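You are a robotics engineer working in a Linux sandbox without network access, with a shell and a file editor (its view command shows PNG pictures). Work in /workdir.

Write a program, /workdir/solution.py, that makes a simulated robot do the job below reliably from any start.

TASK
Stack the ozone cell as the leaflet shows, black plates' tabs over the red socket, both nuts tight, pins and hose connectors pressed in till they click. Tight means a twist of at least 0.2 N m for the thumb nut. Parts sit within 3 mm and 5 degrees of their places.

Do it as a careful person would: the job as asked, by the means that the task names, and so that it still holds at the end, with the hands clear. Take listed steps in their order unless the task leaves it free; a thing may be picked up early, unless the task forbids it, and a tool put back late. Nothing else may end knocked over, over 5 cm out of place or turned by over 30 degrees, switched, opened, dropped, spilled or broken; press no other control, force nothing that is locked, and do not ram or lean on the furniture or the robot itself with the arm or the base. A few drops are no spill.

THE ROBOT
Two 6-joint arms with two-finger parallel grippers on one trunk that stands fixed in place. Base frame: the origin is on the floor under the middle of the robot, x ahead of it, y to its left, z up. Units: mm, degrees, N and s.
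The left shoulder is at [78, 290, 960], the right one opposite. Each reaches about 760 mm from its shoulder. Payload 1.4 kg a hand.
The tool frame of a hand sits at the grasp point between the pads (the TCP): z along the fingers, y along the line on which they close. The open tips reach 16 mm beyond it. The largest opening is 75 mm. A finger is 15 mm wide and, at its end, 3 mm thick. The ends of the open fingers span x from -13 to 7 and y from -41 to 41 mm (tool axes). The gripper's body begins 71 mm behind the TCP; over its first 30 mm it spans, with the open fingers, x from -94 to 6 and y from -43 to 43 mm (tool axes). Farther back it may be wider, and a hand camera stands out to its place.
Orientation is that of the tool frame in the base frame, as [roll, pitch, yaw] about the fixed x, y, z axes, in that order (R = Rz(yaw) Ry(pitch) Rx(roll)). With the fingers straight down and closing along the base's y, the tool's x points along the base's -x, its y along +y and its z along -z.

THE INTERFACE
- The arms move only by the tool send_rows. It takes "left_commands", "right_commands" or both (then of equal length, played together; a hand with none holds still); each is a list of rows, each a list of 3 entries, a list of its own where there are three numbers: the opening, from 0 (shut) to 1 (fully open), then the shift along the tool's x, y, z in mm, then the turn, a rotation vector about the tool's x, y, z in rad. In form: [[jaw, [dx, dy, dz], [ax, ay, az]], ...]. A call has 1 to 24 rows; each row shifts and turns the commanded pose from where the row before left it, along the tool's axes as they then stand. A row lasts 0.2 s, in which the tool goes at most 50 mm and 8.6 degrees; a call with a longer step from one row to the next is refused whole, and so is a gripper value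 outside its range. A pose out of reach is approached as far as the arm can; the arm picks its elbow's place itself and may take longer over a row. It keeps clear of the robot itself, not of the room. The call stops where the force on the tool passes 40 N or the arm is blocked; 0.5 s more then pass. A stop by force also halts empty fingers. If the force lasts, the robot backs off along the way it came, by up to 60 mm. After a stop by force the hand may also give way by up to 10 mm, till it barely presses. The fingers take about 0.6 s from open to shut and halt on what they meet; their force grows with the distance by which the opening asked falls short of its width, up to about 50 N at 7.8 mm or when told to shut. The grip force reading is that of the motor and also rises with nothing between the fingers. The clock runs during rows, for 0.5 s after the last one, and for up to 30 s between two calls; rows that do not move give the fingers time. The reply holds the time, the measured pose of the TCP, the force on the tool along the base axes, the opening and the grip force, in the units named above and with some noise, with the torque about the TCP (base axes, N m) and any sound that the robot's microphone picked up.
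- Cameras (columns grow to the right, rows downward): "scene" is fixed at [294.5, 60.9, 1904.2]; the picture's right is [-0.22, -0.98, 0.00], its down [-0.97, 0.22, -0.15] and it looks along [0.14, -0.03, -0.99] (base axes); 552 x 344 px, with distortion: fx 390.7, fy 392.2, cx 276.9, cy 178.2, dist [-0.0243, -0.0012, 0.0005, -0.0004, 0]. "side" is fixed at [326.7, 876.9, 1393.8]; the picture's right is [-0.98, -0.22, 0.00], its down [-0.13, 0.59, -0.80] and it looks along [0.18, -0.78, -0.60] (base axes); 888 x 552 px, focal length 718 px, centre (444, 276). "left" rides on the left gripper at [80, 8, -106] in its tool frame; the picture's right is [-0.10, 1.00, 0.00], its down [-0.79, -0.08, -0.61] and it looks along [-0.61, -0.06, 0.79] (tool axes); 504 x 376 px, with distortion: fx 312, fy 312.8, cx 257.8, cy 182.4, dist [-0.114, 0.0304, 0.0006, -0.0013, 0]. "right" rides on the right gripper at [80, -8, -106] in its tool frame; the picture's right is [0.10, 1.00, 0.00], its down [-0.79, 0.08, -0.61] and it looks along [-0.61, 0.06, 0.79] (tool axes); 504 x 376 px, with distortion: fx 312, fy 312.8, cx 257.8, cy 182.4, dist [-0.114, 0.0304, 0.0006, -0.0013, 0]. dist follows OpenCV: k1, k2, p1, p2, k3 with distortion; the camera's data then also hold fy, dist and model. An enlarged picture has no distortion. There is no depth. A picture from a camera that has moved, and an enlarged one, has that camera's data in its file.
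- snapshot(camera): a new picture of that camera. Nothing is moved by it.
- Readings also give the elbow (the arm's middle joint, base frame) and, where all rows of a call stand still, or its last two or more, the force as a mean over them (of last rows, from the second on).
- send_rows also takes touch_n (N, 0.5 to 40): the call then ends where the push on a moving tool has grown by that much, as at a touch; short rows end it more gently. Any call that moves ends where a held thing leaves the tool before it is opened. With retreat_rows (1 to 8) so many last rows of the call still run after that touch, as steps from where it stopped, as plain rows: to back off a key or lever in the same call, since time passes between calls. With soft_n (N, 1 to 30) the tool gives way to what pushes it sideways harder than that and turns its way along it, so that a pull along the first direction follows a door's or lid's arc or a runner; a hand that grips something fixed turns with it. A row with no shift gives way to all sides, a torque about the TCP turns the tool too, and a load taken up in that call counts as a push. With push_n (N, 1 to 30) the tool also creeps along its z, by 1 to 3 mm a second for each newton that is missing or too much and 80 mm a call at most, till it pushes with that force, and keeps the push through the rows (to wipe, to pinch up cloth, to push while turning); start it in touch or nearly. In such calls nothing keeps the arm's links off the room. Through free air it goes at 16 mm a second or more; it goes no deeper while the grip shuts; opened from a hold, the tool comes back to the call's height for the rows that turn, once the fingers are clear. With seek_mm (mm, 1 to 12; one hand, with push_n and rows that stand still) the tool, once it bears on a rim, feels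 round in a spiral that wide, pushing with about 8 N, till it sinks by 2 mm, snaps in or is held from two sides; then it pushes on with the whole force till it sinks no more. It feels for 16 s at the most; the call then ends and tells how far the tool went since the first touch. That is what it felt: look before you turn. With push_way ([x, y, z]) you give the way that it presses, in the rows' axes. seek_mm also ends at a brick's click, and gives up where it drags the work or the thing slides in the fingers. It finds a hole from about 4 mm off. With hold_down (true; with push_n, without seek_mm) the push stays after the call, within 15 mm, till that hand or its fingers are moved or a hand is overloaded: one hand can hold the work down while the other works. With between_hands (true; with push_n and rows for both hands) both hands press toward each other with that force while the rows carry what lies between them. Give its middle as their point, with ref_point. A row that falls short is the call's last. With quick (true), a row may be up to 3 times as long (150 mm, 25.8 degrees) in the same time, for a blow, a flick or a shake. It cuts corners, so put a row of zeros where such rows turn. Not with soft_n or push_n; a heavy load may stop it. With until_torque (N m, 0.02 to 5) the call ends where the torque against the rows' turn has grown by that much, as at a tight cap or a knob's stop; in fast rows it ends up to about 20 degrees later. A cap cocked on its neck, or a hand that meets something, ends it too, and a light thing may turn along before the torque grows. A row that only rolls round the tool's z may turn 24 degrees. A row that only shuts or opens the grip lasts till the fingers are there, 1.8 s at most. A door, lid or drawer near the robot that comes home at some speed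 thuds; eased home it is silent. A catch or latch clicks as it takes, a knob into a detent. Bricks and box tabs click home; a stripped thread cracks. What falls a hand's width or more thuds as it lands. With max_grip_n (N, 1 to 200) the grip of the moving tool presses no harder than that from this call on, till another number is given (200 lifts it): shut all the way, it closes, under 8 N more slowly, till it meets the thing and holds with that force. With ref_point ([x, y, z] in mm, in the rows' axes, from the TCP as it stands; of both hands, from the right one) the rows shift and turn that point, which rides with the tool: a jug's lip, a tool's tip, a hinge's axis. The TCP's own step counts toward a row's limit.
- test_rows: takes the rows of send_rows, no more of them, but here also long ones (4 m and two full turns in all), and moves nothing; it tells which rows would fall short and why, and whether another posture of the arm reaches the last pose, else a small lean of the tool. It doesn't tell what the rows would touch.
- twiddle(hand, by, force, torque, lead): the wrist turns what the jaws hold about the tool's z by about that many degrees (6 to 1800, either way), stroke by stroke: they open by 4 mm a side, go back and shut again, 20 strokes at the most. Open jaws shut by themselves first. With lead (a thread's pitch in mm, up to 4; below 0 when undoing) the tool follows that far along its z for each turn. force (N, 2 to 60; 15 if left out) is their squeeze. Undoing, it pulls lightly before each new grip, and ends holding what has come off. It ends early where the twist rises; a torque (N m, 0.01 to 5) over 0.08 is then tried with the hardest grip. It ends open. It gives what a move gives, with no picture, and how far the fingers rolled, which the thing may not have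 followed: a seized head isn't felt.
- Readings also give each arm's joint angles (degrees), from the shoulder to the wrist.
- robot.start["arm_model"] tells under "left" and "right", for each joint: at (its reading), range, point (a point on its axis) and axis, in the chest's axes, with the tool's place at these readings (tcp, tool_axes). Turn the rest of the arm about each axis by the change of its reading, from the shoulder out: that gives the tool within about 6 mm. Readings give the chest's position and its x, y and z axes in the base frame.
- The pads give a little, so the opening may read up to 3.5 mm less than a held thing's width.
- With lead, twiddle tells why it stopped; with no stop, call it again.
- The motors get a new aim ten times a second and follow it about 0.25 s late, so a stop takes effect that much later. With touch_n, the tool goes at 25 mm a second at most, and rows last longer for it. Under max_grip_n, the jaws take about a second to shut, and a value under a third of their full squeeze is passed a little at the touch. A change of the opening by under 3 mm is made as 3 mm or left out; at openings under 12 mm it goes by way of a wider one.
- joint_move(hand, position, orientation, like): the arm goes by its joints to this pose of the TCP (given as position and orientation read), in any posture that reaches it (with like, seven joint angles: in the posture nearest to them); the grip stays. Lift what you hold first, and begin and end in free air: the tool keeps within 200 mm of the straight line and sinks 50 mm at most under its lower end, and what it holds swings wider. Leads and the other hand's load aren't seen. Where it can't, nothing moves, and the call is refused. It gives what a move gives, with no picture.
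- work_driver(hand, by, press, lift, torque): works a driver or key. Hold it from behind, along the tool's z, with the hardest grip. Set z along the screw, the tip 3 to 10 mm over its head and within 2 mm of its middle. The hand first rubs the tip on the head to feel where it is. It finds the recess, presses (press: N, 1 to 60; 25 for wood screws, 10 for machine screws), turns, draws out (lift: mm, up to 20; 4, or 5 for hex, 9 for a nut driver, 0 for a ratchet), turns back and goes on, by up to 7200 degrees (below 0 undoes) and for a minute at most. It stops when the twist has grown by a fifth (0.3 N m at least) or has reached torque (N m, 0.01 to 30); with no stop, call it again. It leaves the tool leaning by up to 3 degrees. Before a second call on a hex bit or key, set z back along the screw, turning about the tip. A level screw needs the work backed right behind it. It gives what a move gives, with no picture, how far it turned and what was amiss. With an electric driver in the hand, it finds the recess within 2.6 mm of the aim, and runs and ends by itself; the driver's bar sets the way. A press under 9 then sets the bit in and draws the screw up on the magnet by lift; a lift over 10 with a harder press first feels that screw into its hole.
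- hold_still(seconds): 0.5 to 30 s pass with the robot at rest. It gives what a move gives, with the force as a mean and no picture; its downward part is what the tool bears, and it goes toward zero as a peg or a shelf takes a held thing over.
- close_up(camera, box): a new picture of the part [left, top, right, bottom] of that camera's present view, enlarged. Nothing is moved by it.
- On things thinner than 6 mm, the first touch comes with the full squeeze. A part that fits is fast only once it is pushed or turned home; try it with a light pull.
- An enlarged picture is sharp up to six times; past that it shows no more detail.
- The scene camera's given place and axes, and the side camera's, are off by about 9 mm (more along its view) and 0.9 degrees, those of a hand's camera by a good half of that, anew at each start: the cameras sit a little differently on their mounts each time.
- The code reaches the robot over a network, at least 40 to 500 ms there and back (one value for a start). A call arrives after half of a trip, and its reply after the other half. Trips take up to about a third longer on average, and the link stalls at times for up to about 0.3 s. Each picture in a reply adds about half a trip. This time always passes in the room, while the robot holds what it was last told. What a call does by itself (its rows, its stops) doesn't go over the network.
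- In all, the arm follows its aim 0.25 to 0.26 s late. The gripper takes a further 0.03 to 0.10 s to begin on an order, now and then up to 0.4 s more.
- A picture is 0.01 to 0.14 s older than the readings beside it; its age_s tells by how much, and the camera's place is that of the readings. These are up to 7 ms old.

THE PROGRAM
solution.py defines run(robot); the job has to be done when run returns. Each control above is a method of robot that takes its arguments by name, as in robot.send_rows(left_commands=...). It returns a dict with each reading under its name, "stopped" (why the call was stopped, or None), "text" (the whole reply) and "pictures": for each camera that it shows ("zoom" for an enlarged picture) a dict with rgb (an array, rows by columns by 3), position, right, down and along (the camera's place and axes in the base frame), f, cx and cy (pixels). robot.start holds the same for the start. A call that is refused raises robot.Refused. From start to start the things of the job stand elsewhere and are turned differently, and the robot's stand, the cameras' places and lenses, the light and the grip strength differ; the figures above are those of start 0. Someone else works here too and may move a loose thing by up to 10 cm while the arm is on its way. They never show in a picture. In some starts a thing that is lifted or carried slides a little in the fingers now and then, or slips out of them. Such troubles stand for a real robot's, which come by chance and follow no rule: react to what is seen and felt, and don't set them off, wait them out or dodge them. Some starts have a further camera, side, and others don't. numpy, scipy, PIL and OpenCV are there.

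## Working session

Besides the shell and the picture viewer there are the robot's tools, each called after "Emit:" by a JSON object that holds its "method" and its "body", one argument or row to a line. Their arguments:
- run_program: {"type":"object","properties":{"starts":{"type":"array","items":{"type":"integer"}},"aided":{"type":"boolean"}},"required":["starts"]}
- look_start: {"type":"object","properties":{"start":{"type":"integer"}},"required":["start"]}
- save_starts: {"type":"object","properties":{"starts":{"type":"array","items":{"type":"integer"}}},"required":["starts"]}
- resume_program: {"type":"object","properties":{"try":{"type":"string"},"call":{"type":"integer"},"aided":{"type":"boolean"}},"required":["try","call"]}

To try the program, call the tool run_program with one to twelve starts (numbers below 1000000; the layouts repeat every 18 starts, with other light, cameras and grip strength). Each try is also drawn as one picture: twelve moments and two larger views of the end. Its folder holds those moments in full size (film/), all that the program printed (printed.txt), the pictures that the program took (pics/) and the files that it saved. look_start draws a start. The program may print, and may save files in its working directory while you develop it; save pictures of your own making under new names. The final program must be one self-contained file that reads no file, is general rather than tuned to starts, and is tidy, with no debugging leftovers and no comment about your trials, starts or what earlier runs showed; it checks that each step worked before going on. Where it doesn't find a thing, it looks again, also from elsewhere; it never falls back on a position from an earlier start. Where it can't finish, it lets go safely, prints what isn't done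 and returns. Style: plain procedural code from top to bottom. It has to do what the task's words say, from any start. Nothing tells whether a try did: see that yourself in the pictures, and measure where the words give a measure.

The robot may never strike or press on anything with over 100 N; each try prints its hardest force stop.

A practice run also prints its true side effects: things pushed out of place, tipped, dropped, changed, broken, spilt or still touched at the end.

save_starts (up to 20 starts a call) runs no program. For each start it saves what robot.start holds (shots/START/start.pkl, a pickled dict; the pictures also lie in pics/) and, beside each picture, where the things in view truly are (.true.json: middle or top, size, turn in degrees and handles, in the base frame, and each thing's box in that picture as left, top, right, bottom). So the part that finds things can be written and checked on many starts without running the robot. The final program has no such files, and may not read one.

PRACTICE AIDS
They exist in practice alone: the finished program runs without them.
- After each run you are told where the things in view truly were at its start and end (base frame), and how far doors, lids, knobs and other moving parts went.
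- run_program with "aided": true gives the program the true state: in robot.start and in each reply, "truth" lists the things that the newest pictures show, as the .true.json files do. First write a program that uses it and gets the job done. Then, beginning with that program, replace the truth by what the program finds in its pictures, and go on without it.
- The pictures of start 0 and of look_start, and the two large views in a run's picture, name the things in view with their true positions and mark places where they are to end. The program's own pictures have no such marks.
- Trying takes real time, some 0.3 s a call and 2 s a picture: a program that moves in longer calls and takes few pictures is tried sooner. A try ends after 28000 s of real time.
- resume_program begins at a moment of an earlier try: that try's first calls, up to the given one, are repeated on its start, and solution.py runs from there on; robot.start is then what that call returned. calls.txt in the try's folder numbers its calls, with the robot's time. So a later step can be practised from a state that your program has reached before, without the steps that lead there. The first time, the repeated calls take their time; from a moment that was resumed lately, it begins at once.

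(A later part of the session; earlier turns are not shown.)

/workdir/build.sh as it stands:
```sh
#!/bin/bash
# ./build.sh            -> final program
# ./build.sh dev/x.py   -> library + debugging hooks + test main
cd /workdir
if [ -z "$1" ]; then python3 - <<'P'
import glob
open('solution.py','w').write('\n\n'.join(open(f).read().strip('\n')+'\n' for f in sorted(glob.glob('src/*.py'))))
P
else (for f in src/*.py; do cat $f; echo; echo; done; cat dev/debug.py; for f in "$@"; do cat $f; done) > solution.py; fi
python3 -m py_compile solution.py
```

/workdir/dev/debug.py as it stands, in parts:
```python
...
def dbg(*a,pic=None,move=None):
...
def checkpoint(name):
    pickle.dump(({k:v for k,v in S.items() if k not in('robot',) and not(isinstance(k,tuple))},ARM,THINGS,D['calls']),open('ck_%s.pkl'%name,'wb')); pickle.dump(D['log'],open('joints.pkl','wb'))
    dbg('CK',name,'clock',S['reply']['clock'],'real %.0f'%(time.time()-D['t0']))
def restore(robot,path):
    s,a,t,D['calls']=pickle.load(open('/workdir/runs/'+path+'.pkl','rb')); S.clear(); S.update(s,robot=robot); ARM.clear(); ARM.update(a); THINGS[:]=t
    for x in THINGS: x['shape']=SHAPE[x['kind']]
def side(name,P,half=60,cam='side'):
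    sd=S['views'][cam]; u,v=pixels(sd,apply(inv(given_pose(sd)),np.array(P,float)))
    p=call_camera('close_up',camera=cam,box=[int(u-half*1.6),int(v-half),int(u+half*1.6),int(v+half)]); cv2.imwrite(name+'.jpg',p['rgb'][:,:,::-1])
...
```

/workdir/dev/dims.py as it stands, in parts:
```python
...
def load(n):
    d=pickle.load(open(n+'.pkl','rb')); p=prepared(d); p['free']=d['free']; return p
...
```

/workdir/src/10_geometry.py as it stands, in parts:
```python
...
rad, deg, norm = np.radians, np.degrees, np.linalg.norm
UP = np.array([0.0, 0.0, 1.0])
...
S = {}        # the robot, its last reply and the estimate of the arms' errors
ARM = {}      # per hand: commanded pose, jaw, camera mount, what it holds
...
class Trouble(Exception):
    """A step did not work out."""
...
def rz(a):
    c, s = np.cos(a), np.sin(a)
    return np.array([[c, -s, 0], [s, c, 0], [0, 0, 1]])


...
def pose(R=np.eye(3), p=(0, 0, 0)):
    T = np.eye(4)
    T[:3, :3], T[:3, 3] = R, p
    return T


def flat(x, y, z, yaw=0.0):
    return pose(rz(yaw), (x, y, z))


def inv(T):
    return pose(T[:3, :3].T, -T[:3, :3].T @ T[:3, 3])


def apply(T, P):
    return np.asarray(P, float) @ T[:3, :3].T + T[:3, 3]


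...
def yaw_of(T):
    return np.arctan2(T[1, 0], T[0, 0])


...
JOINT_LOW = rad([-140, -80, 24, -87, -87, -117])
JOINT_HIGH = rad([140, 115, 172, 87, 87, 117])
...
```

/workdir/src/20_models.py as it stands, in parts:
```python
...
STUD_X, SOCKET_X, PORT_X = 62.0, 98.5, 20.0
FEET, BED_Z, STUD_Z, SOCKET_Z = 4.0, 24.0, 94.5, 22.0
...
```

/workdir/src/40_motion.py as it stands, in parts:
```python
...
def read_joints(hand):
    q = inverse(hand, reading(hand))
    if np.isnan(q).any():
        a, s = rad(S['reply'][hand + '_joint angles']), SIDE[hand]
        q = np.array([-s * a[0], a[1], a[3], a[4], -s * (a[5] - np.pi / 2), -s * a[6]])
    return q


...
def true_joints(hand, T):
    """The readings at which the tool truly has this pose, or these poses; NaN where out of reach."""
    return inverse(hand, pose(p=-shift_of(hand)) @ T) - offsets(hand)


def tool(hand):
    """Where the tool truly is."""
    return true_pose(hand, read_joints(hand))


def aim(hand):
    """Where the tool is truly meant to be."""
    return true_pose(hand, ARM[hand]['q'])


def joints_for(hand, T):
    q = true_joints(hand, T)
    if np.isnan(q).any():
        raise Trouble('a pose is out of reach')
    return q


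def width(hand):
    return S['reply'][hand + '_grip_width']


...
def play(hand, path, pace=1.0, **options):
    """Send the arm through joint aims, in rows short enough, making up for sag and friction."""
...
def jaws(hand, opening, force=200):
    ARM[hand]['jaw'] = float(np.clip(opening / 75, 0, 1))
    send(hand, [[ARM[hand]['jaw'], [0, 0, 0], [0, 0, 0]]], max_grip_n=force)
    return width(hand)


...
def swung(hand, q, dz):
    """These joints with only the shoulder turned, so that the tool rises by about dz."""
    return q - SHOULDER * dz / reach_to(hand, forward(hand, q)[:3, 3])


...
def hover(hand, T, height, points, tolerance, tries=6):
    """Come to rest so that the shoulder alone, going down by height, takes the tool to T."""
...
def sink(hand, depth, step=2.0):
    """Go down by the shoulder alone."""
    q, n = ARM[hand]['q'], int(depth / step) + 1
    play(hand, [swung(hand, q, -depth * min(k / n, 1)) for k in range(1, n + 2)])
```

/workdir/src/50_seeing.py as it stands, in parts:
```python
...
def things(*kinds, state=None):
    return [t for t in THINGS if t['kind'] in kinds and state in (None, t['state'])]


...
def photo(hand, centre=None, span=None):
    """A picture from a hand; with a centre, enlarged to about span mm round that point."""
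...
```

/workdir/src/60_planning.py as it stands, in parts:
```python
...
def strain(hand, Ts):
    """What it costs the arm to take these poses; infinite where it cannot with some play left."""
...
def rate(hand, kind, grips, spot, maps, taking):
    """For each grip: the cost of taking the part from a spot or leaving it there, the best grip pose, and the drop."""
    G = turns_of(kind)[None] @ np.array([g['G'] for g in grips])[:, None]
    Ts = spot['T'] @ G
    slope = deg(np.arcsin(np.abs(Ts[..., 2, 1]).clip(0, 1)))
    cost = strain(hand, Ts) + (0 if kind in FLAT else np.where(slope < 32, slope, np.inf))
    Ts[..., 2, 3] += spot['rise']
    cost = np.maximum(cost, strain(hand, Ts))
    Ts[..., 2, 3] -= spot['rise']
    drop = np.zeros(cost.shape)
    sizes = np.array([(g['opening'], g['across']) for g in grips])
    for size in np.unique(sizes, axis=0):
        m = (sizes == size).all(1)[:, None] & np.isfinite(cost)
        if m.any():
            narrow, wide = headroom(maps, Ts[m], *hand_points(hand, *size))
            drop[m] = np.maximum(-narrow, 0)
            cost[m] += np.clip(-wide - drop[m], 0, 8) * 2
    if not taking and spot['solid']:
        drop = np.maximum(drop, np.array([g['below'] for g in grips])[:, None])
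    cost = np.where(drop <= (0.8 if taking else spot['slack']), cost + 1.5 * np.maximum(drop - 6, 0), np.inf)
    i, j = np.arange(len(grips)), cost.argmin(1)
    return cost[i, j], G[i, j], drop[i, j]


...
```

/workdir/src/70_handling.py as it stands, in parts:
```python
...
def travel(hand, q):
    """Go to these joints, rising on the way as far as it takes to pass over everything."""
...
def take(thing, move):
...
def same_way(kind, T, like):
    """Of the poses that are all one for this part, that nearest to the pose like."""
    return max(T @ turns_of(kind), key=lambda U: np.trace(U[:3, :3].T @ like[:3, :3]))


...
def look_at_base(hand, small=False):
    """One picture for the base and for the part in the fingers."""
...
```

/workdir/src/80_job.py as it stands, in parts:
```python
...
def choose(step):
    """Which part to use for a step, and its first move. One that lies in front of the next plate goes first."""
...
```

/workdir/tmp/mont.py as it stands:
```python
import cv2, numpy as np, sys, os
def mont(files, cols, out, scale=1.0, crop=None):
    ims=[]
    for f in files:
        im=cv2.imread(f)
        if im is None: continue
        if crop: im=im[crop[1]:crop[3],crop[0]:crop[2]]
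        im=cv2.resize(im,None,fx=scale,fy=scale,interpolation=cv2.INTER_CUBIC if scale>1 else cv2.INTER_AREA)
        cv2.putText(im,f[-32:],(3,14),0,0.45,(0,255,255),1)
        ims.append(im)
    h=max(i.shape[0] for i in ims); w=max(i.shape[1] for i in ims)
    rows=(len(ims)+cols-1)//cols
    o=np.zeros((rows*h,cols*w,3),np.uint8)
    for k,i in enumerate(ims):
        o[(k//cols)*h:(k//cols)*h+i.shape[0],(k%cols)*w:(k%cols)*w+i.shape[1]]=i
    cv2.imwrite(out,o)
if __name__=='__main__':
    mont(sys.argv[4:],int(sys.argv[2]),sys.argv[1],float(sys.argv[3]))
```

```bash
cd /workdir; cat src/55_survey.py
```

```text
# ---------------------------------------------------------------- finding things with the overhead camera

NEEDED = {'base': 1, 'gasket': 5, 'black plate': 2, 'grey plate': 2, 'end plate': 1, 'bush': 2, 'nut': 2,
          'red pin': 1, 'black pin': 1, 'connector': 2}
FURNITURE = {'rack': 2, 'small rack': 1, 'holder': 1}
CELL, CORNER, CELLS = 1.5, np.array([-80.0, -800.0]), (680, 1160)
MAP_Z = 757.0


def level_grid(z, every=1):
    x, y = np.mgrid[:CELLS[0]:every, :CELLS[1]:every] * CELL + CORNER[:, None, None]
    return np.stack([x, y, np.full(x.shape, z)], -1)


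def largest_hull(mask, narrowest):
    mask = cv2.morphologyEx(mask.astype(np.uint8), cv2.MORPH_OPEN, np.ones((narrowest, narrowest)))
    _, labels, stats, _ = cv2.connectedComponentsWithStats(mask)
    largest = (labels == 1 + stats[1:, 4].argmax()).astype(np.uint8)
    return cv2.fillConvexPoly(largest, cv2.convexHull(cv2.findNonZero(largest)), 1) > 0


def overhead_tiles():
    """Enlarged overhead pictures that together show the table as far as the arms reach."""
    wide = call_camera('snapshot', camera='scene')
    P = level_grid(TABLE, 6)
    uv = pixels(wide, apply(inv(camera_of(wide)[0]), P))
    c = sample(cv2.GaussianBlur(wide['rgb'], (0, 0), 1), uv).astype(float)
    bluish = (c[..., 2] > 0.9 * c[..., 1]) & (c[..., 2] > 0.98 * c[..., 0]) & (c[..., 1] > 45)
    mat = largest_hull(bluish, 3)
    near = np.minimum(*[norm(P[..., :2] - shoulder(h)[:2], axis=-1) for h in SIDE]) < 770
    U, whole = uv[mat & near], np.array(wide['rgb'].shape[1::-1])
    low, high = np.maximum(U.min(0) - 5, 0), np.minimum(U.max(0) + 5, whole)
    size = whole * 1.25 * wide['f'] / (wide['position'][2] - TABLE)
    count = np.ceil((high - low - 0.15 * size) / (0.85 * size)).astype(int).clip(1)
    corners = [np.maximum([u, v], 0) for u in np.linspace(low[0], high[0] - size[0], count[0])
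               for v in np.linspace(low[1], high[1] - size[1], count[1])]
    return [call_camera('close_up', camera='scene', box=[int(v) for v in np.r_[c, np.minimum(c + size, whole)]])
            for c in corners if ((U > c) & (U < c + size)).all(1).sum() > 30]


def inset(pic, P):
    """Pixels of points in an overhead picture, and how far they lie inside its border."""
    uv = pixels(pic, apply(inv(camera_of(pic)[0]), P))
    return uv, np.minimum(uv, np.array(pic['rgb'].shape[1::-1]) - 1 - uv).min(-1)


def like_mat(colour):
    return (np.abs(np.log(colour[..., :2] / colour[..., 2:])) < [0.17, 0.13]).all(-1)


def table_map(tiles):
    """The tiles as one picture of the table from straight above, with the mat's colour as one."""
    P = level_grid(MAP_Z)
    total, weight = np.zeros(P.shape), np.zeros(CELLS)
    for pic in tiles:
        uv, inside = inset(pic, P)
        total += inside.clip(0, 20)[..., None] * sample(pic['rgb'], uv)
        weight += inside.clip(0, 20)
    image = total / np.maximum(weight, 1e-6)[..., None] + 4
    image /= np.median(image[(weight > 0) & (image[..., 2] > image[..., 0])], axis=0)
    image[~largest_hull(like_mat(image) & (weight > 0), 7) | (weight == 0)] = 1
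    return image.astype(np.float32)


def cells_of(P):
    """Column and row in the map at which points show."""
    eye = S['eye']
    P = eye + (P - eye) * ((MAP_Z - eye[2]) / (P[..., 2:] - eye[2]))
    return ((P[..., :2] - CORNER) / CELL)[..., ::-1]


def place_of(cell, z):
    P = np.r_[np.array(cell[::-1]) * CELL + CORNER, MAP_Z]
    return S['eye'] + (P - S['eye']) * (z - S['eye'][2]) / (MAP_Z - S['eye'][2])


def colour_at(image, T, points):
    return np.median(sample(image, cells_of(apply(T, points))[None])[0], axis=0)


def paint(mask, T, x0, x1, y0, y1, value=1):
    corners = cells_of(apply(T, [[x0, y0, 0], [x1, y0, 0], [x1, y1, 0], [x0, y1, 0]]))
    cv2.fillConvexPoly(mask, corners.round().astype(np.int32), value)


def strips(image):
    """Places and turns of all outlines as large as a gasket or plate."""
    shade = cv2.GaussianBlur(np.log(image), (0, 0), 0.8)
    gx, gy = (cv2.Sobel(shade, cv2.CV_32F, *d, scale=1 / 8) for d in ((1, 0), (0, 1)))
    xx, xy, yy = (gx * gx).sum(2), (gx * gy).sum(2), (gy * gy).sum(2)
    best, turn = np.zeros(CELLS, np.float32), np.zeros(CELLS)
    for a in rad(np.arange(0, 180, 3)):
        u, v = np.array([np.sin(a), np.cos(a)]), np.array([np.cos(a), -np.sin(a)])
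        across, along = (np.sqrt(np.abs(xx * n[0] ** 2 + 2 * xy * n[0] * n[1] + yy * n[1] ** 2)) for n in (v, u))
        sides = []
        for edge, way, out, half, off in ((across - along, u, v, 72, 26), (along - across, v, u, 24, 75)):
            kernel = np.zeros((101, 101), np.float32)
            cv2.line(kernel, *[tuple(int(c) for c in (50 + k * way * half / CELL).round()) for k in (-1, 1)], 1)
            edge = cv2.dilate(edge.clip(0) / (edge.clip(0) + 0.04), np.ones((2, 2))).astype(np.float32)
            run_of_edge = cv2.filter2D(edge, -1, kernel / kernel.sum())
            sides += [cv2.warpAffine(run_of_edge, np.c_[np.eye(2), k * out * off / CELL - 0.5], CELLS[::-1])
                      for k in (-1, 1)]
        score = np.abs(sides[0] * sides[1]) ** 0.5 * np.abs(sides[2] * sides[3]) ** 0.25
        turn[score > best] = a
        best = np.maximum(best, score)
    found = []
    while len(found) < 25 and best.max() > 0.25:
        row, column = np.unravel_index(best.argmax(), CELLS)
        found.append(((column, row), turn[row, column]))
        paint(best, pose(rz(turn[row, column]), place_of((column, row), MAP_Z)), -60, 60, -20, 20, 0)
    return found


def kind_of_strip(image, cell, turn):
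    """What such an outline is, by its colours, and its pose; None where it is none of the parts."""
    T = pose(rz(turn), place_of(cell, MAP_Z))
    rim = [[x, y, 0] for x in (-66, -50, -24, 0, 24, 50, 66) for y in (-20, 20)]
    body = colour_at(image, T, rim)
    if np.median(np.abs(np.log(sample(image, cells_of(apply(T, rim))[None])[0] / body))) > 0.08:
        return None
    if body[0] > 1.85 * body[1]:
        return 'gasket', T
    if not 1.03 < body[0] / body[2] < 1.65:
        return None
    if all(colour_at(image, T, circle(x, 0, 6, 0, 3)[0]).mean() < 0.78 * body.mean() for x in (-PORT_X, PORT_X)):
        return 'end plate', pose(rz(turn), place_of(cell, TABLE + 12) - UP * 12)
    tab = [[x, y, 0] for x in (80, 85, 90, 104) for y in (-8, 8)]
    unlike = [np.abs(np.log(colour_at(image, T @ pose(rz(k)), tab) / body)).max() for k in (0, np.pi)]
    if min(unlike) < 0.2:
        return 'black plate' if body[1] < 0.75 else 'grey plate', T @ pose(rz(np.pi * np.argmin(unlike)))
    ways = [pose(rz(turn + k), place_of(cell, TABLE + FEET + BED_Z) - UP * BED_Z) for k in (0, np.pi)]
    sockets = [colour_at(image, B, circle(SOCKET_X, 0, 6.5, SOCKET_Z, 3)[0]) for B in ways]
    redness = [c[0] / c[1] for c in sockets]
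    return ('base', ways[int(np.argmax(redness))]) if max(redness) > 1.6 and body[1] > 1.1 else None


def round_about(image, cell, radius):
    return sample(image, cell + circle(0, 0, 1, 0, 0.5)[0][None, :, :2] * radius / CELL)[0]


def stands_out(shade, cell, radius):
    """By how much a round patch exceeds what lies round it, on most sides."""
    return float(np.percentile(round_about(shade, cell, radius - 3) - round_about(shade, cell, radius + 5), 35))


def holes(shade):
    """Middles of all small dark spots."""
    depth = np.min([cv2.warpAffine(shade, np.c_[np.eye(2), heading(a)[:2] * 5.7 / CELL], CELLS[::-1])
                    for a in np.arange(8) * np.pi / 4], axis=0) - shade
    depth[:20] = depth[-20:] = depth[:, :20] = depth[:, -20:] = 0
    return np.argwhere((depth > 0.2) & (depth == cv2.dilate(depth, np.ones((9, 9)))))[:, ::-1]


def blobs(mask, narrowest):
    """Middle, turn, length and breadth (mm) of each patch that is at least so narrow."""
    disc = cv2.getStructuringElement(cv2.MORPH_ELLIPSE, (int(narrowest / CELL) | 1,) * 2)
    mask = cv2.morphologyEx(mask.astype(np.uint8), cv2.MORPH_OPEN, disc)
    found = []
    for contour in cv2.findContours(mask, cv2.RETR_EXTERNAL, cv2.CHAIN_APPROX_NONE)[0]:
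        middle, (a, b), angle = cv2.minAreaRect(contour)
        found.append((middle, rad(90 - angle if a > b else -angle), (max(a, b) + 1) * CELL, (min(a, b) + 1) * CELL))
    return found


def filled(mask, gap):
    disc = cv2.getStructuringElement(cv2.MORPH_ELLIPSE, (int(gap / CELL) | 1,) * 2)
    return cv2.morphologyEx(mask.astype(np.uint8), cv2.MORPH_CLOSE, disc)


def find_large(image, taken):
    """The base, the flat parts, the racks and the pins' holder; marks where they lie."""
    red, green, blue = image.transpose(2, 0, 1)
    wood = ((red > 1.65 * blue) & (red > 1.15 * green)).astype(np.uint8)
    found = []
    for kind, T in filter(None, (kind_of_strip(image, *strip) for strip in strips(image))):
        if all(norm((T - U)[:2, 3]) > 45 for _, U in found):
            found.append((kind, T))
            paint(taken, T, *((-122, 122, -52, 52) if kind == 'base' else (-77, 77, -28, 28)))
            paint(taken, T, 0, 111 if kind in ('black plate', 'grey plate') else 0, -14, 14)
    plain_wood = wood * (red < 1.8 * green)
    wood[cv2.dilate(taken, np.ones((3, 3))) > 0] = 0
    for i, (kind, T) in enumerate(found):
        if kind in FLAT[:3]:
            beside = np.zeros(CELLS, np.uint8)
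            paint(beside, T, -60, 60, -42, 42)
            if (plain_wood * beside).sum() * CELL ** 2 > 350:
                paint(wood, T, -59, 59, -37, 37)
            else:
                found[i] = kind, pose(T[:3, :3], place_of(cells_of(T[:3, 3]), TABLE))
    for middle, turn, length, breadth in blobs(filled(wood, 13), 31):
        if 140 < length < 240 and breadth < 68:
            found.append(('holder', pose(rz(turn), place_of(middle, TABLE + 25) - UP * 25)))
            paint(taken, raised(found[-1][1], 25), -102, 102, -26, 26)
        elif 100 < length < 140 and 50 < breadth < 95:
            found.append(('small rack', pose(rz(turn), place_of(middle, MAP_Z) - UP * 17)))
        elif 270 < length < 360 and 100 < breadth < 145:
            found.append(('rack', pose(rz(turn + np.pi / 2), place_of(middle, MAP_Z) - UP * 17)))
    return found


def find_small(image, taken, holders):
    """Connectors, pins, nuts and bushes, the likeliest first."""
    red, green, blue = cv2.GaussianBlur(image, (0, 0), 0.7).transpose(2, 0, 1)
    found = []
    bright_blue = filled(blue > 1.6 * red, 5)
    for middle, turn, length, breadth in blobs(bright_blue, 5):
        if 30 < length < 60 and 11 < breadth < 25:
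            ways = [pose(rz(a) @ ry(np.pi / 2), place_of(middle, TABLE + 8) - 23.5 * heading(a)) for a in (turn, turn + np.pi)]
            barb = [[0, y, z] for y in np.arange(-9, 9.1) for z in np.arange(34.0, 45)]
            bulk = [sample(bright_blue * 100, cells_of(apply(T, barb))[None]).mean() for T in ways]
            found.append((length / 47, 'connector', ways[int(np.argmax(bulk))]))
    for kind, mask, shade in (('red pin', red > 2.1 * green, np.log(red / green)),
                              ('black pin', (green < 0.7) & (red < 1.7 * blue), -np.log(green))):
        for H in holders:
            heads = apply(H, [[x, y, 77] for x in np.arange(-105, 106, 1.5) for y in np.arange(-12, 13, 1.5)])
            scores = [stands_out(shade, c, 8) * mask[int(c[1]), int(c[0])] for c in cells_of(heads)]
            found.append((max(scores), kind, pose(p=heads[np.argmax(scores)] - UP * 71)))
    for cell in holes(np.log(image.mean(2))):
        rim, clear = round_about(image, cell, 6.2), like_mat(round_about(image, cell, 19)).mean()
        colour, hole = np.median(rim, axis=0), image[cell[1], cell[0]].mean()
        if taken[cell[1], cell[0]] or clear < 0.35 or np.log(rim / colour).std(0).max() > 0.3:
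            continue
        if colour[1] > 1.35 * colour[2] and colour[0] < 1.8 * colour[1]:
            found.append((stands_out(np.log(green / blue), cell, 13), 'nut', flat(*place_of(cell, TABLE + 16)[:2], TABLE)))
        elif 1.04 < colour[0] / colour[2] < 1.6 and hole < 0.7 * colour.mean():
            found.append((stands_out(np.log(red / blue / green), cell, 9), 'bush', flat(*place_of(cell, TABLE + 10)[:2], TABLE)))
    return [(kind, T) for score, kind, T in sorted(found, key=lambda f: -f[0]) if score > 0.15]


def easel_outline(image, taken, B):
    """Outline of the leaflet's easel in the base's axes: what is large, no mat and behind the base."""
    behind = np.zeros(CELLS, np.uint8)
    paint(behind, B, -500, 500, -700, -150)
    mask = cv2.morphologyEx(filled(~like_mat(image), 12) * behind * (taken == 0), cv2.MORPH_OPEN, np.ones((31, 31)))
    if not mask.any():
        return np.array([[-250, -200, 0], [250, -200, 0], [250, -500, 0], [-250, -500, 0]])
    corners = cv2.convexHull(cv2.findNonZero(largest_hull(mask, 1).astype(np.uint8)))[:, 0]
    return apply(inv(B), [place_of(cell, TABLE) for cell in corners])


def end_for_end(T):
    return T @ pose(rx(np.pi), (0, 0, 47.5))


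def middle_of(kind, T):
    return apply(T, [0, 0, {'connector': 23, 'red pin': 41, 'black pin': 41}.get(kind, 0)])


def refined(tiles, kind, T):
    """Fit a find's shape in the tile that shows it best: share of edges, tile, pose in that camera, information."""
    pic = max(tiles, key=lambda tile: inset(tile, middle_of(kind, T))[1])
    back = inv(camera_of(pic)[0])
    if kind not in FLAT + ('base', 'bush', 'nut'):
        return 1.0, pic, back @ T, np.diag(1 / np.square([1.5, 1.5, 1.5, 0.04, 0.04, 0.02]))
    prior = [3, 3, 0.5, 0.005, 0.005, 0.03]
    U, share, _, H = fit(pic, SHAPE[kind], back @ T, prior, spans=(3, 2, 1.5, 1.5))
    return share, pic, U, H + np.diag(0.3 / np.square(prior))


def survey(swing=110):
    """Look at the whole table from above; take up what is new, and what is no longer where it was."""
    for hand in SIDE:
        park(hand, swing)
    tiles = overhead_tiles()
    S['eye'] = camera_of(tiles[0])[0][:3, 3]
    image, taken = table_map(tiles), np.zeros(CELLS, np.uint8)
    found = find_large(image, taken)
    found += find_small(image, taken, [T for kind, T in found if kind == 'holder'])
    built = [t['T'] for t in THINGS if t['kind'] == 'base']
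    for kind, count in dict(NEEDED, **FURNITURE).items():
        rated = [(*refined(tiles, kind, T), T) for k, T in found if k == kind]
        known = [t for t in THINGS if t['kind'] == kind and t['state'] in ('loose', 'lost')]
        used = []
        new = []
        for share, pic, U, H, T in sorted(rated, key=lambda r: -r[0]):
            p = middle_of(kind, T)
            on_base = kind != 'base' and any((np.abs(apply(inv(B), p))[:2] < [110, 30]).all() for B in built)
            if share < 0.35 or on_base or any(norm(p - other) < 15 for other in used):
                continue
            used.append(p)
            same = [t for t in known if t['state'] == 'loose' and norm((middle_of(kind, t['T']) - p)[:2]) < 12]
            if same:
                known = [t for t in known if t is not same[0]]
            else:
                new.append((pic, U, H, T))
        room = count - sum(t['kind'] == kind for t in THINGS)
        for pic, U, H, T in new[:len(known) + room]:
            if len(known):
                thing = known.pop(int(np.argmin([norm((t['T'] - T)[:2, 3]) for t in known])))
            else:
                thing = add_thing(kind, T, 1)
            set_pose(thing, T, 40, 10, np.r_[6, rad([8, 8])] if kind == 'connector' else RESTING)
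            thing.update(state='loose', checked=False)
            absorb(pic, thing, U, H / 4)
    if things('base') and 'easel' not in S:
        S['easel'] = easel_outline(image, taken, things('base')[0]['T'])
```

```bash
cd /workdir; ls shots/6/pics/ | head -20; tail -25 runs/022_start6/log.txt | cut -c1-200; python3 - <<'E'
import json
d=json.load(open('shots/6/pics/000_scene.true.json'))
for t in (d if isinstance(d,list) else d.get('things',d)):
    print(t)
    break
E
for i in $(seq 0 17); do [ -f shots/$i/pics/000_side.png ] && echo -n "$i "; done
```

```text
000_left.json
000_left.png
000_left.true.json
000_right.json
000_right.png
000_right.true.json
000_scene.json
000_scene.png
000_scene.true.json
000_side.json
000_side.png
000_side.true.json
280 down 1.37 [1.1 -0.2 1.4] (0.20 -0.70 3.60)
286 held end plate 0.93 432 [-0.5 -0.7 -0.4 0.2 0.1 0.3] 57.1
286 base (base bush) (0.96 49 0.23) [-0.4 -0.6 0.8 1.2 -3.7 2.7] <p286>
290 land 0 0.26 [1.2 1.2 83.6] (-1.20 -0.80 -0.30) 57.1
291 low 57.0 59.0 (-1.00 -0.80 -0.10) 57.1
294 set 0.95 [0.1 0.1 0.1 -0.2 -0.1 -0.1] <p294>
294 CK 9 clock 848.6 real 932
294 move 10 bush [362.6 166.8 740. ] l[w18 0/0>0/0 d0]
298 look bush (0.84 135 0.90) [362.6 166.8 740. ] <p298>
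301 down 0.34 [-1. 0.8 0.3] (-0.40 0.20 2.40)
307 held bush 0.80 50 [0.4 0. -1.3 -0.9 3.2 -0. ] 16.7
307 base (end plate base) (0.90 155 1.05) [-0.4 -0.4 0.7 0.8 -3.8 2.6] <p307>
309 land 0 0.47 [62.8 1.6 83.7] (-1.20 0.00 0.20) 16.7
310 low 69.0 75.7 (-0.70 -1.10 -0.60) 16.7
313 set 0.58 [-1.1 1.2 -5.4 -0.6 -1.4 -44.7] <p313>
313 CK 10 clock 894.9 real 971
313 move 11 bush [442.1 -110. 740. ] r[w18 20/0>20/0 d0]
319 look bush (0.86 132 1.72) [442.2 -109.8 740.1] <p319>
324 down 0.86 [1.2 1.3 0.9] (-0.60 0.00 4.20)
330 held bush 0.96 51 [1.2 0.9 -1.5 -0.5 0.5 -0. ] 16.3
330 base (end plate base) (0.78 244 1.35) [-0.3 0.3 0.5 1.3 -2.4 -0.4] <p330>
332 land 0 0.24 [-62.1 0.1 87.8] (-0.10 -1.40 1.60) 16.3
333 low 69.0 68.7 (1.70 0.80 2.30) 16.3
336 set 0.86 [0.2 0.1 -0.3 -0.5 0.4 -104.5] <p336>
336 CK 11 clock 949.7 real 1024
{'name': 'cell gasket', 'centre': [362.0, 343.0, 759.0], 'size': [150.0, 52.0, 5.0], 'yaw': -84.0, 'tilt': 0, 'foot_top_z': [757.0, 762.0], 'box': [152, 172, 195, 192]}
0 1 2 3 4 5 6 7 8 9 10 11 12 13 14 15 16 17 
```

```bash
cd /workdir; cat > dev/n1.py <<'E'
def turn_about(hand, centre, angle, dz=0.0, step=7.0, **options):
    A = aim(hand); n = int(abs(deg(angle)) / step) + 1
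    play(hand, [joints_for(hand, pose(rz(angle * s), centre + UP * dz * s) @ pose(p=-centre) @ A) for s in np.r_[np.arange(1, n + 1) / n, 1, 1]], **options)
def st(hand,tag):
    B=things('base')[0]['T']; t=S['nut']
    T=inv(B)@tool(hand)@t['grip']; A=inv(B)@aim(hand)@t['grip']
    dbg(tag,T[:3,3],'yaw %.0f'%deg(yaw_of(T)),'aim',A[:3,3],'%.0f'%deg(yaw_of(A)),'tilt',deg(T[:2,2]),S['reply'][hand+'_force'],S['reply'][hand+'_moment'],width(hand))
@guarded
def run(robot):
    restore(robot,'022_start6/ck_11')
    thing,move=choose(12); dbg('move',thing['T'][:3,3],move=(thing,move)); S['nut']=thing
    take(thing,move); hand=move['hand']
    B=lambda:things('base')[0]['T']
    def tool_at(z,turn=0): return B()@flat(STUD_X,0,z,turn)@move['turned']
    for a in range(-180,181,20): dbg(a,strain(hand,tool_at(90,rad(a))),deg(true_joints(hand,tool_at(90,rad(a)))))
    travel(hand,joints_for(hand,tool_at(STUD_Z+12,rad(40))))
    hover(hand,tool_at(STUD_Z+12,rad(40)),0,np.zeros((1,3)),99,tries=1)
    look_at_base(hand)
    pic=photo(hand,apply(B(),[STUD_X,0,95]),70); dbg('zoom',pic=pic)
    checkpoint('above')
    like=tool(hand)@thing['grip']
    T=same_way('nut',B()@flat(STUD_X,0,STUD_Z),like)@inv(thing['grip'])
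    miss=hover(hand,T,5,apply(thing['grip'],np.zeros((1,3))),0.4); st(hand,'hover %.2f'%miss)
    for k in range(4):
        sink(hand,3,1); st(hand,'sink')
    side('s1',apply(B(),[STUD_X,0,95]),20)
    checkpoint('on')
    for k in range(4):
        turn_about(hand,apply(B(),[STUD_X,0,0]),rad(-25)); st(hand,'turn')
    side('s2',apply(B(),[STUD_X,0,95]),20)
    jaws(hand,40); st(hand,'open')
    side('s3',apply(B(),[STUD_X,0,95]),20)
    pic=photo(hand,apply(B(),[STUD_X,0,95]),70); dbg('zoom',pic=pic)
    checkpoint('turned')
E
./build.sh dev/n1.py
```

```text
(no output)
```

Emit:
{"method": "resume_program", "body": {
  "try": "022_start6",
  "call": 336
}}

```text
start 6: the program ran to its end; ended at 1041 s after 36 calls; force stops 0; side effects: none; picture: runs/023_start6/film.png
truly, at the start (base frame, mm): cell gasket middle [362.0, 343.0, 759.0], turned -84.0 degrees; anode plate middle [525.0, 378.0, 758.0], turned -84.0 degrees; cell gasket middle [444.0, 352.0, 759.0], turned -84.0 degrees; cathode plate middle [608.0, 387.0, 758.0], turned -84.0 degrees; cell gasket middle [412.0, -215.0, 759.0], turned -101.0 degrees; anode plate middle [660.0, -245.0, 758.0], turned -101.0 degrees; cell gasket middle [494.0, -231.0, 759.0], turned -101.0 degrees; cathode plate middle [578.0, -229.0, 758.0], turned -101.0 degrees; cell gasket middle [632.0, -29.0, 759.0], turned -95.0 degrees; end plate middle [623.0, 142.0, 749.0], turned -84.0 degrees; spacer bush middle [365.0, 169.0, 745.0], turned 177.0 degrees; spacer bush middle [442.0, -108.0, 745.0], turned 106.0 degrees; thumb nut middle [379.0, -49.0, 748.0], turned 164.0 degrees; hose connector middle [701.0, -331.0, 748.0], turned -51.0 degrees; red terminal pin middle [533.0, -397.0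, 787.0], turned 172.0 degrees; thumb nut middle [372.0, 4.0, 748.0], turned 96.0 degrees
truly, at the end (base frame, mm): cell gasket middle [501.0, 40.0, 784.0], turned 90.0 degrees; anode plate middle [499.0, 58.0, 774.0], turned -90.0 degrees; cell gasket middle [501.0, 39.0, 770.0], turned 90.0 degrees; cathode plate middle [499.0, 22.0, 795.0], turned 90.0 degrees; cell gasket middle [500.0, 39.0, 791.0], turned -90.0 degrees; anode plate middle [501.0, 57.0, 788.0], turned -90.0 degrees; cell gasket middle [501.0, 40.0, 777.0], turned -90.0 degrees; cathode plate middle [500.0, 23.0, 781.0], turned 90.0 degrees; cell gasket middle [500.0, 39.0, 798.0], turned -90.0 degrees; end plate middle [500.0, 40.0, 810.0], turned -90.0 degrees; spacer bush middle [500.0, 102.0, 818.0], turned -147.0 degrees; spacer bush middle [500.0, -22.0, 818.0], turned 89.0 degrees; thumb nut middle [379.0, -49.0, 748.0], turned 164.0 degrees; hose connector middle [701.0, -331.0, 748.0], turned -51.0 degrees; red terminal pin middle [533.0, -397.0, 787.0], turned 172.0 degrees; thumb nut middle [695.0, 298.0, 753.0], turned 80.0 degrees
```

```bash
cd /workdir; cut -c1-220 runs/023_start6/log.txt; ls runs/023_start6
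```

```text
336 move [371.7 1.3 740. ] l[w26 0/0>0/0 d0]
343 look nut (0.85 184 0.49) [371.6 1.3 740. ] <p343>
345 down -0.39 [0.3 0.7 -0.4] (-0.90 0.60 0.30)
348 -180 0.0 [-27.6 50.8 60.2 68. 4.4 88.7]
348 -160 0.0 [-27.4 55.2 52.1 71.6 4.4 68.9]
348 -140 12.896968404982553 [-26.6 60. 43.2 75.8 4.4 49.7]
348 -120 inf [-25.4 64.8 34. 80.3 4.4 30.9]
348 -100 inf [-24. 69.2 25.4 84.5 4.4 12.3]
348 -80 inf [-22.5 70.8 22.1 86.1 4.4 -6.1]
348 -60 inf [-20.9 67.7 28.3 83. 4.4 -24.6]
348 -40 38.009948050355725 [-19.6 63.1 37.3 78.6 4.4 -43.3]
348 -20 4.953549628368673 [-18.5 58.3 46.5 74.2 4.4 -62.2]
348 0 0.0 [-18. 53.6 55.2 70.2 4.4 -81.7]
348 20 0.0 [-17.9 49.4 62.8 66.8 4.4 -101.6]
348 40 inf [-18.5 45.9 69.2 64. 4.4 -122.2]
348 60 inf [-19.6 43.2 73.8 62.1 4.4 -143.3]
348 80 inf [-21.2 41.6 76.6 60.9 4.4 -164.9]
348 100 inf [-23.1 41.2 77.3 60.6 4.4 173.2]
348 120 inf [-24.8 42. 75.8 61.2 4.4 151.5]
348 140 inf [-26.3 44. 72.3 62.7 4.4 130. ]
348 160 6.105507498877528 [-27.3 47. 67. 65. 4.4 109.1]
348 180 0.0 [-27.6 50.8 60.2 68. 4.4 88.7]
352 held nut 0.83 70 [-0.2 0. 1.2 4. 1.2 -0. ] 24.5
352 base (end plate base) (0.87 141 2.66) [-0.3 -0.6 0.7 0.9 -3.9 2.7] <p352>
353 zoom <p353>
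353 CK above clock 993.2 real 724
359 hover 3.96 [59.2 0. 110.9] yaw 71 aim [61.5 -1.1 99.2] 75 tilt [0.9 1.6] (0.40 0.10 0.30) (0.01 0.02 -0.01) 24.5
360 sink [60. 0.9 109.9] yaw 71 aim [61.8 -0.4 96.4] 75 tilt [0.8 1.3] (-2.30 0.30 -1.20) (0.01 0.01 0.02) 24.5
361 sink [60.3 0.9 106.4] yaw 71 aim [62.1 0.2 93.6] 75 tilt [0.6 0.9] (0.50 -0.60 -0.30) (0.00 0.01 0.01) 24.5
362 sink [60.3 1.9 104. ] yaw 71 aim [62.4 0.9 90.8] 75 tilt [0.4 0.4] (-2.10 0.60 -0.90) (-0.02 0.02 0.02) 24.5
363 sink [59.9 0.2 103.5] yaw 71 aim [62.7 1.6 88. ] 75 tilt [0.5 0.7] (0.80 -0.70 -0.10) (-0.02 -0.02 -0.01) 24.5
364 CK on clock 1028.8 real 756
365 turn [60. -0.2 103.5] yaw 46 aim [63. 1.2 88. ] 50 tilt [-0.2 0.9] (0.60 -0.10 0.70) (-0.01 0.06 0.01) 24.5
366 turn [61.5 -0.1 102.5] yaw 21 aim [63.1 0.6 88. ] 25 tilt [-0.6 1. ] (-1.20 0.70 0.50) (0.00 0.04 0.01) 24.5
367 turn [61.2 -0.6 103. ] yaw -4 aim [62.9 0.1 88. ] 0 tilt [-0.7 1.9] (-2.10 1.70 -0.80) (0.00 -0.02 0.02) 24.5
368 turn [59.5 -0.7 102. ] yaw -29 aim [62.6 -0.3 88. ] -25 tilt [-0.5 2.3] (-3.10 0.90 -1.20) (0.00 -0.01 0.04) 24.5
370 open [59.1 -1.5 102.7] yaw -29 aim [62.6 -0.3 88. ] -25 tilt [-0.5 2.5] (-2.80 1.20 -0.20) (0.00 0.01 0.01) 39.4
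372 zoom <p372>
372 CK turned clock 1039.4 real 774
calls.txt
ck_above.pkl
ck_on.pkl
ck_turned.pkl
film
film.png
joints.pkl
log.txt
p343.jpg
p343.pkl
p352.jpg
p352.pkl
p353.jpg
p353.pkl
p372.jpg
p372.pkl
pics
printed.txt
s1.jpg
s2.jpg
s3.jpg
solution.py
```

```bash
cd /workdir; python3 - <<'E'
import sys; sys.path.insert(0,'tmp'); from ed import *
sub('src/40_motion.py',"""    if np.isnan(q).any():
        raise Trouble('a pose is out of reach')""","""    if not ((q > JOINT_LOW) & (q < JOINT_HIGH)).all():
        raise Trouble('a pose is out of reach')""")
sub('src/60_planning.py',"""    if not taking and spot['solid']:""","""    if not taking and kind == 'nut' and spot['slack'] < 1:
        cost = np.max([np.roll(cost, k, axis=1) for k in range(7)], axis=0)
    if not taking and spot['solid']:""")
E
cat > dev/n1.py <<'E'
def turn_about(hand, centre, angle, dz=0.0, step=7.0, **options):
    A = aim(hand); n = int(abs(deg(angle)) / step) + 1
    play(hand, [joints_for(hand, pose(rz(angle * s), centre + UP * dz * s) @ pose(p=-centre) @ A) for s in np.r_[np.arange(1, n + 1) / n, 1, 1]], **options)
def st(hand,tag):
    B=things('base')[0]['T']; t=S['nut']
    T=inv(B)@tool(hand)@t['grip']; A=inv(B)@aim(hand)@t['grip']
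    dbg(tag,T[:3,3],'yaw %.0f'%deg(yaw_of(T)),'aim',A[:3,3],'%.0f'%deg(yaw_of(A)),'tilt',deg(T[:2,2]),S['reply'][hand+'_force'],S['reply'][hand+'_moment'],width(hand))
@guarded
def run(robot):
    restore(robot,'022_start6/ck_11')
    thing,move=choose(12); dbg('move',thing['T'][:3,3],move=(thing,move)); S['nut']=thing
    take(thing,move); hand=move['hand']
    B=lambda:things('base')[0]['T']
    def tool_at(z,turn=0): return B()@flat(STUD_X,0,z,turn)@move['turned']
    travel(hand,joints_for(hand,tool_at(STUD_Z+12)))
    hover(hand,tool_at(STUD_Z+12),0,np.zeros((1,3)),99,tries=1)
    look_at_base(hand)
    pic=photo(hand,apply(B(),[STUD_X,0,95]),70); dbg('zoom',deg(read_joints(hand)),pic=pic)
    S['hand']=hand
    checkpoint('above')
    like=tool(hand)@thing['grip']
    T=same_way('nut',B()@flat(STUD_X,0,STUD_Z),like)@inv(thing['grip'])
    miss=hover(hand,T,5,apply(thing['grip'],np.zeros((1,3))),0.4); st(hand,'hover %.2f'%miss)
    for k in range(4):
        sink(hand,3,1); st(hand,'sink')
    side('s1',apply(B(),[STUD_X,0,95]),20)
    checkpoint('on')
    for k in range(3):
        turn_about(hand,apply(B(),[STUD_X,0,0]),rad(-30)); st(hand,'turn')
    side('s2',apply(B(),[STUD_X,0,95]),20)
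    checkpoint('turned')
    for k in range(5):
        sink(hand,-3,1) if 0 else play(hand,[swung(hand,ARM[hand]['q'],3)]*3); st(hand,'pull')
    side('s3',apply(B(),[STUD_X,0,95]),20)
E
./build.sh dev/n1.py
```

```text
(no output)
```

Emit:
{"method": "resume_program", "body": {
  "try": "022_start6",
  "call": 336
}}

```text
start 6: the program ran to its end; ended at 1030 s after 35 calls; force stops 0; side effects: cell nut is still touched; picture: runs/024_start6/film.png
truly, at the start (base frame, mm): cell gasket middle [362.0, 343.0, 759.0], turned -84.0 degrees; anode plate middle [525.0, 378.0, 758.0], turned -84.0 degrees; cell gasket middle [444.0, 352.0, 759.0], turned -84.0 degrees; cathode plate middle [608.0, 387.0, 758.0], turned -84.0 degrees; cell gasket middle [412.0, -215.0, 759.0], turned -101.0 degrees; anode plate middle [660.0, -245.0, 758.0], turned -101.0 degrees; cell gasket middle [494.0, -231.0, 759.0], turned -101.0 degrees; cathode plate middle [578.0, -229.0, 758.0], turned -101.0 degrees; cell gasket middle [632.0, -29.0, 759.0], turned -95.0 degrees; end plate middle [623.0, 142.0, 749.0], turned -84.0 degrees; spacer bush middle [365.0, 169.0, 745.0], turned 177.0 degrees; spacer bush middle [442.0, -108.0, 745.0], turned 106.0 degrees; thumb nut middle [379.0, -49.0, 748.0], turned 164.0 degrees; hose connector middle [701.0, -331.0, 748.0], turned -51.0 degrees; red terminal pin middle [533.0, -397.0, 787.0], turned 172.0 degrees; thumb nut middle [372.0, 4.0, 748.0], turned 96.0 degrees
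truly, at the end (base frame, mm): cell gasket middle [501.0, 40.0, 784.0], turned 90.0 degrees; anode plate middle [499.0, 58.0, 774.0], turned -90.0 degrees; cell gasket middle [501.0, 39.0, 770.0], turned 90.0 degrees; cathode plate middle [499.0, 22.0, 795.0], turned 90.0 degrees; cell gasket middle [500.0, 39.0, 791.0], turned -90.0 degrees; anode plate middle [501.0, 57.0, 788.0], turned -90.0 degrees; cell gasket middle [501.0, 40.0, 777.0], turned -90.0 degrees; cathode plate middle [500.0, 23.0, 781.0], turned 90.0 degrees; cell gasket middle [500.0, 39.0, 798.0], turned -90.0 degrees; end plate middle [500.0, 40.0, 810.0], turned -90.0 degrees; spacer bush middle [500.0, 101.0, 818.0], turned -136.0 degrees; spacer bush middle [500.0, -22.0, 818.0], turned 91.0 degrees; thumb nut middle [505.0, 102.0, 853.0], turned 149.0 degrees; hose connector middle [701.0, -331.0, 748.0], turned -51.0 degrees; red terminal pin middle [533.0, -397.0, 787.0], turned 172.0 degrees; thumb nut middle [372.0, 4.0, 748.0], turned 96.0 degrees
```

```bash
cd /workdir; cut -c1-220 runs/024_start6/log.txt; cd runs/024_start6; python3 ../../tmp/mont.py ../../tmp/m.png 4 0.5 p35[2-4].jpg s1.jpg s2.jpg s3.jpg
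```

```text
336 move [379. -51.8 740. ] l[w26 10/0>10/0 d0]
343 look nut (0.71 180 1.39) [378.9 -51.8 740. ] <p343>
347 down 0.39 [0.1 -1.3 0.4] (-0.70 0.00 1.20)
353 held nut 0.97 74 [-1.5 0.1 1.8 1.5 3.6 0.1] 24.8
353 base (end plate base) (0.87 147 0.32) [-0.4 -0.5 0.8 0.8 -3.7 2.6] <p353>
354 zoom [-21.8 51. 55.4 71. -6. -85.3] <p354>
354 CK above clock 996.1 real 24
356 hover 0.21 [61.2 -1.2 99.8] yaw -15 aim [61.5 -1.1 99.2] -15 tilt [0.3 0.5] (1.10 0.20 -0.90) (0.03 0.00 0.04) 24.8
357 sink [62.5 1.3 95.3] yaw -15 aim [61.8 -0.4 96.4] -15 tilt [-0. -0.4] (-2.20 1.30 -0.80) (-0.05 -0.02 0.02) 24.8
358 sink [62.3 1.2 95.2] yaw -15 aim [62.1 0.2 93.6] -15 tilt [-0. -0.4] (2.20 -0.80 1.70) (0.04 0.01 -0.01) 24.8
359 sink [62.5 0.9 95.1] yaw -15 aim [62.4 0.9 90.7] -15 tilt [-0. -0.4] (0.70 -0.60 3.90) (0.06 0.00 -0.01) 24.8
360 sink [62.4 1.1 94.9] yaw -15 aim [62.8 1.6 87.9] -15 tilt [-0.1 -0.5] (-0.60 -0.80 3.60) (0.04 0.03 -0.02) 24.8
361 CK on clock 1013.6 real 44
362 turn [61.9 -1.3 95.8] yaw -45 aim [63.1 1. 87.9] -45 tilt [-0.4 0.2] (1.40 -1.40 1.70) (0.01 0.01 0.03) 24.8
363 turn [61.7 -1.6 95.6] yaw -75 aim [63.1 0.3 87.9] -75 tilt [-0.8 0.6] (1.20 0.60 0.40) (-0.03 0.00 0.06) 24.8
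364 turn [62.1 -2.5 95.6] yaw -105 aim [62.7 -0.3 87.9] -105 tilt [-0.9 1.4] (0.70 0.20 0.80) (0.02 0.00 -0.02) 24.8
365 CK turned clock 1021.1 real 59
366 pull [62. -2.5 95.9] yaw -105 aim [62.4 -1. 90.8] -105 tilt [-0.9 1.5] (1.90 -1.40 0.10) (0.00 0.02 0.04) 24.8
367 pull [62.2 -1.7 95.8] yaw -105 aim [62.1 -1.7 93.7] -105 tilt [-1. 1.4] (-0.20 0.90 -0.50) (0.00 0.00 0.00) 24.8
368 pull [62.1 -2.6 96.5] yaw -105 aim [61.8 -2.4 96.5] -105 tilt [-0.9 1.6] (3.00 -0.80 -1.10) (0.04 0.02 0.01) 24.8
369 pull [62.4 -1.4 96.4] yaw -105 aim [61.4 -3. 99.4] -105 tilt [-1. 1.3] (0.70 0.20 0.00) (-0.01 -0.03 -0.01) 24.8
370 pull [61.8 -4.2 102.5] yaw -105 aim [61.1 -3.7 102.2] -105 tilt [-0.5 2.2] (3.00 -0.60 0.30) (0.03 -0.03 -0.01) 24.8
```

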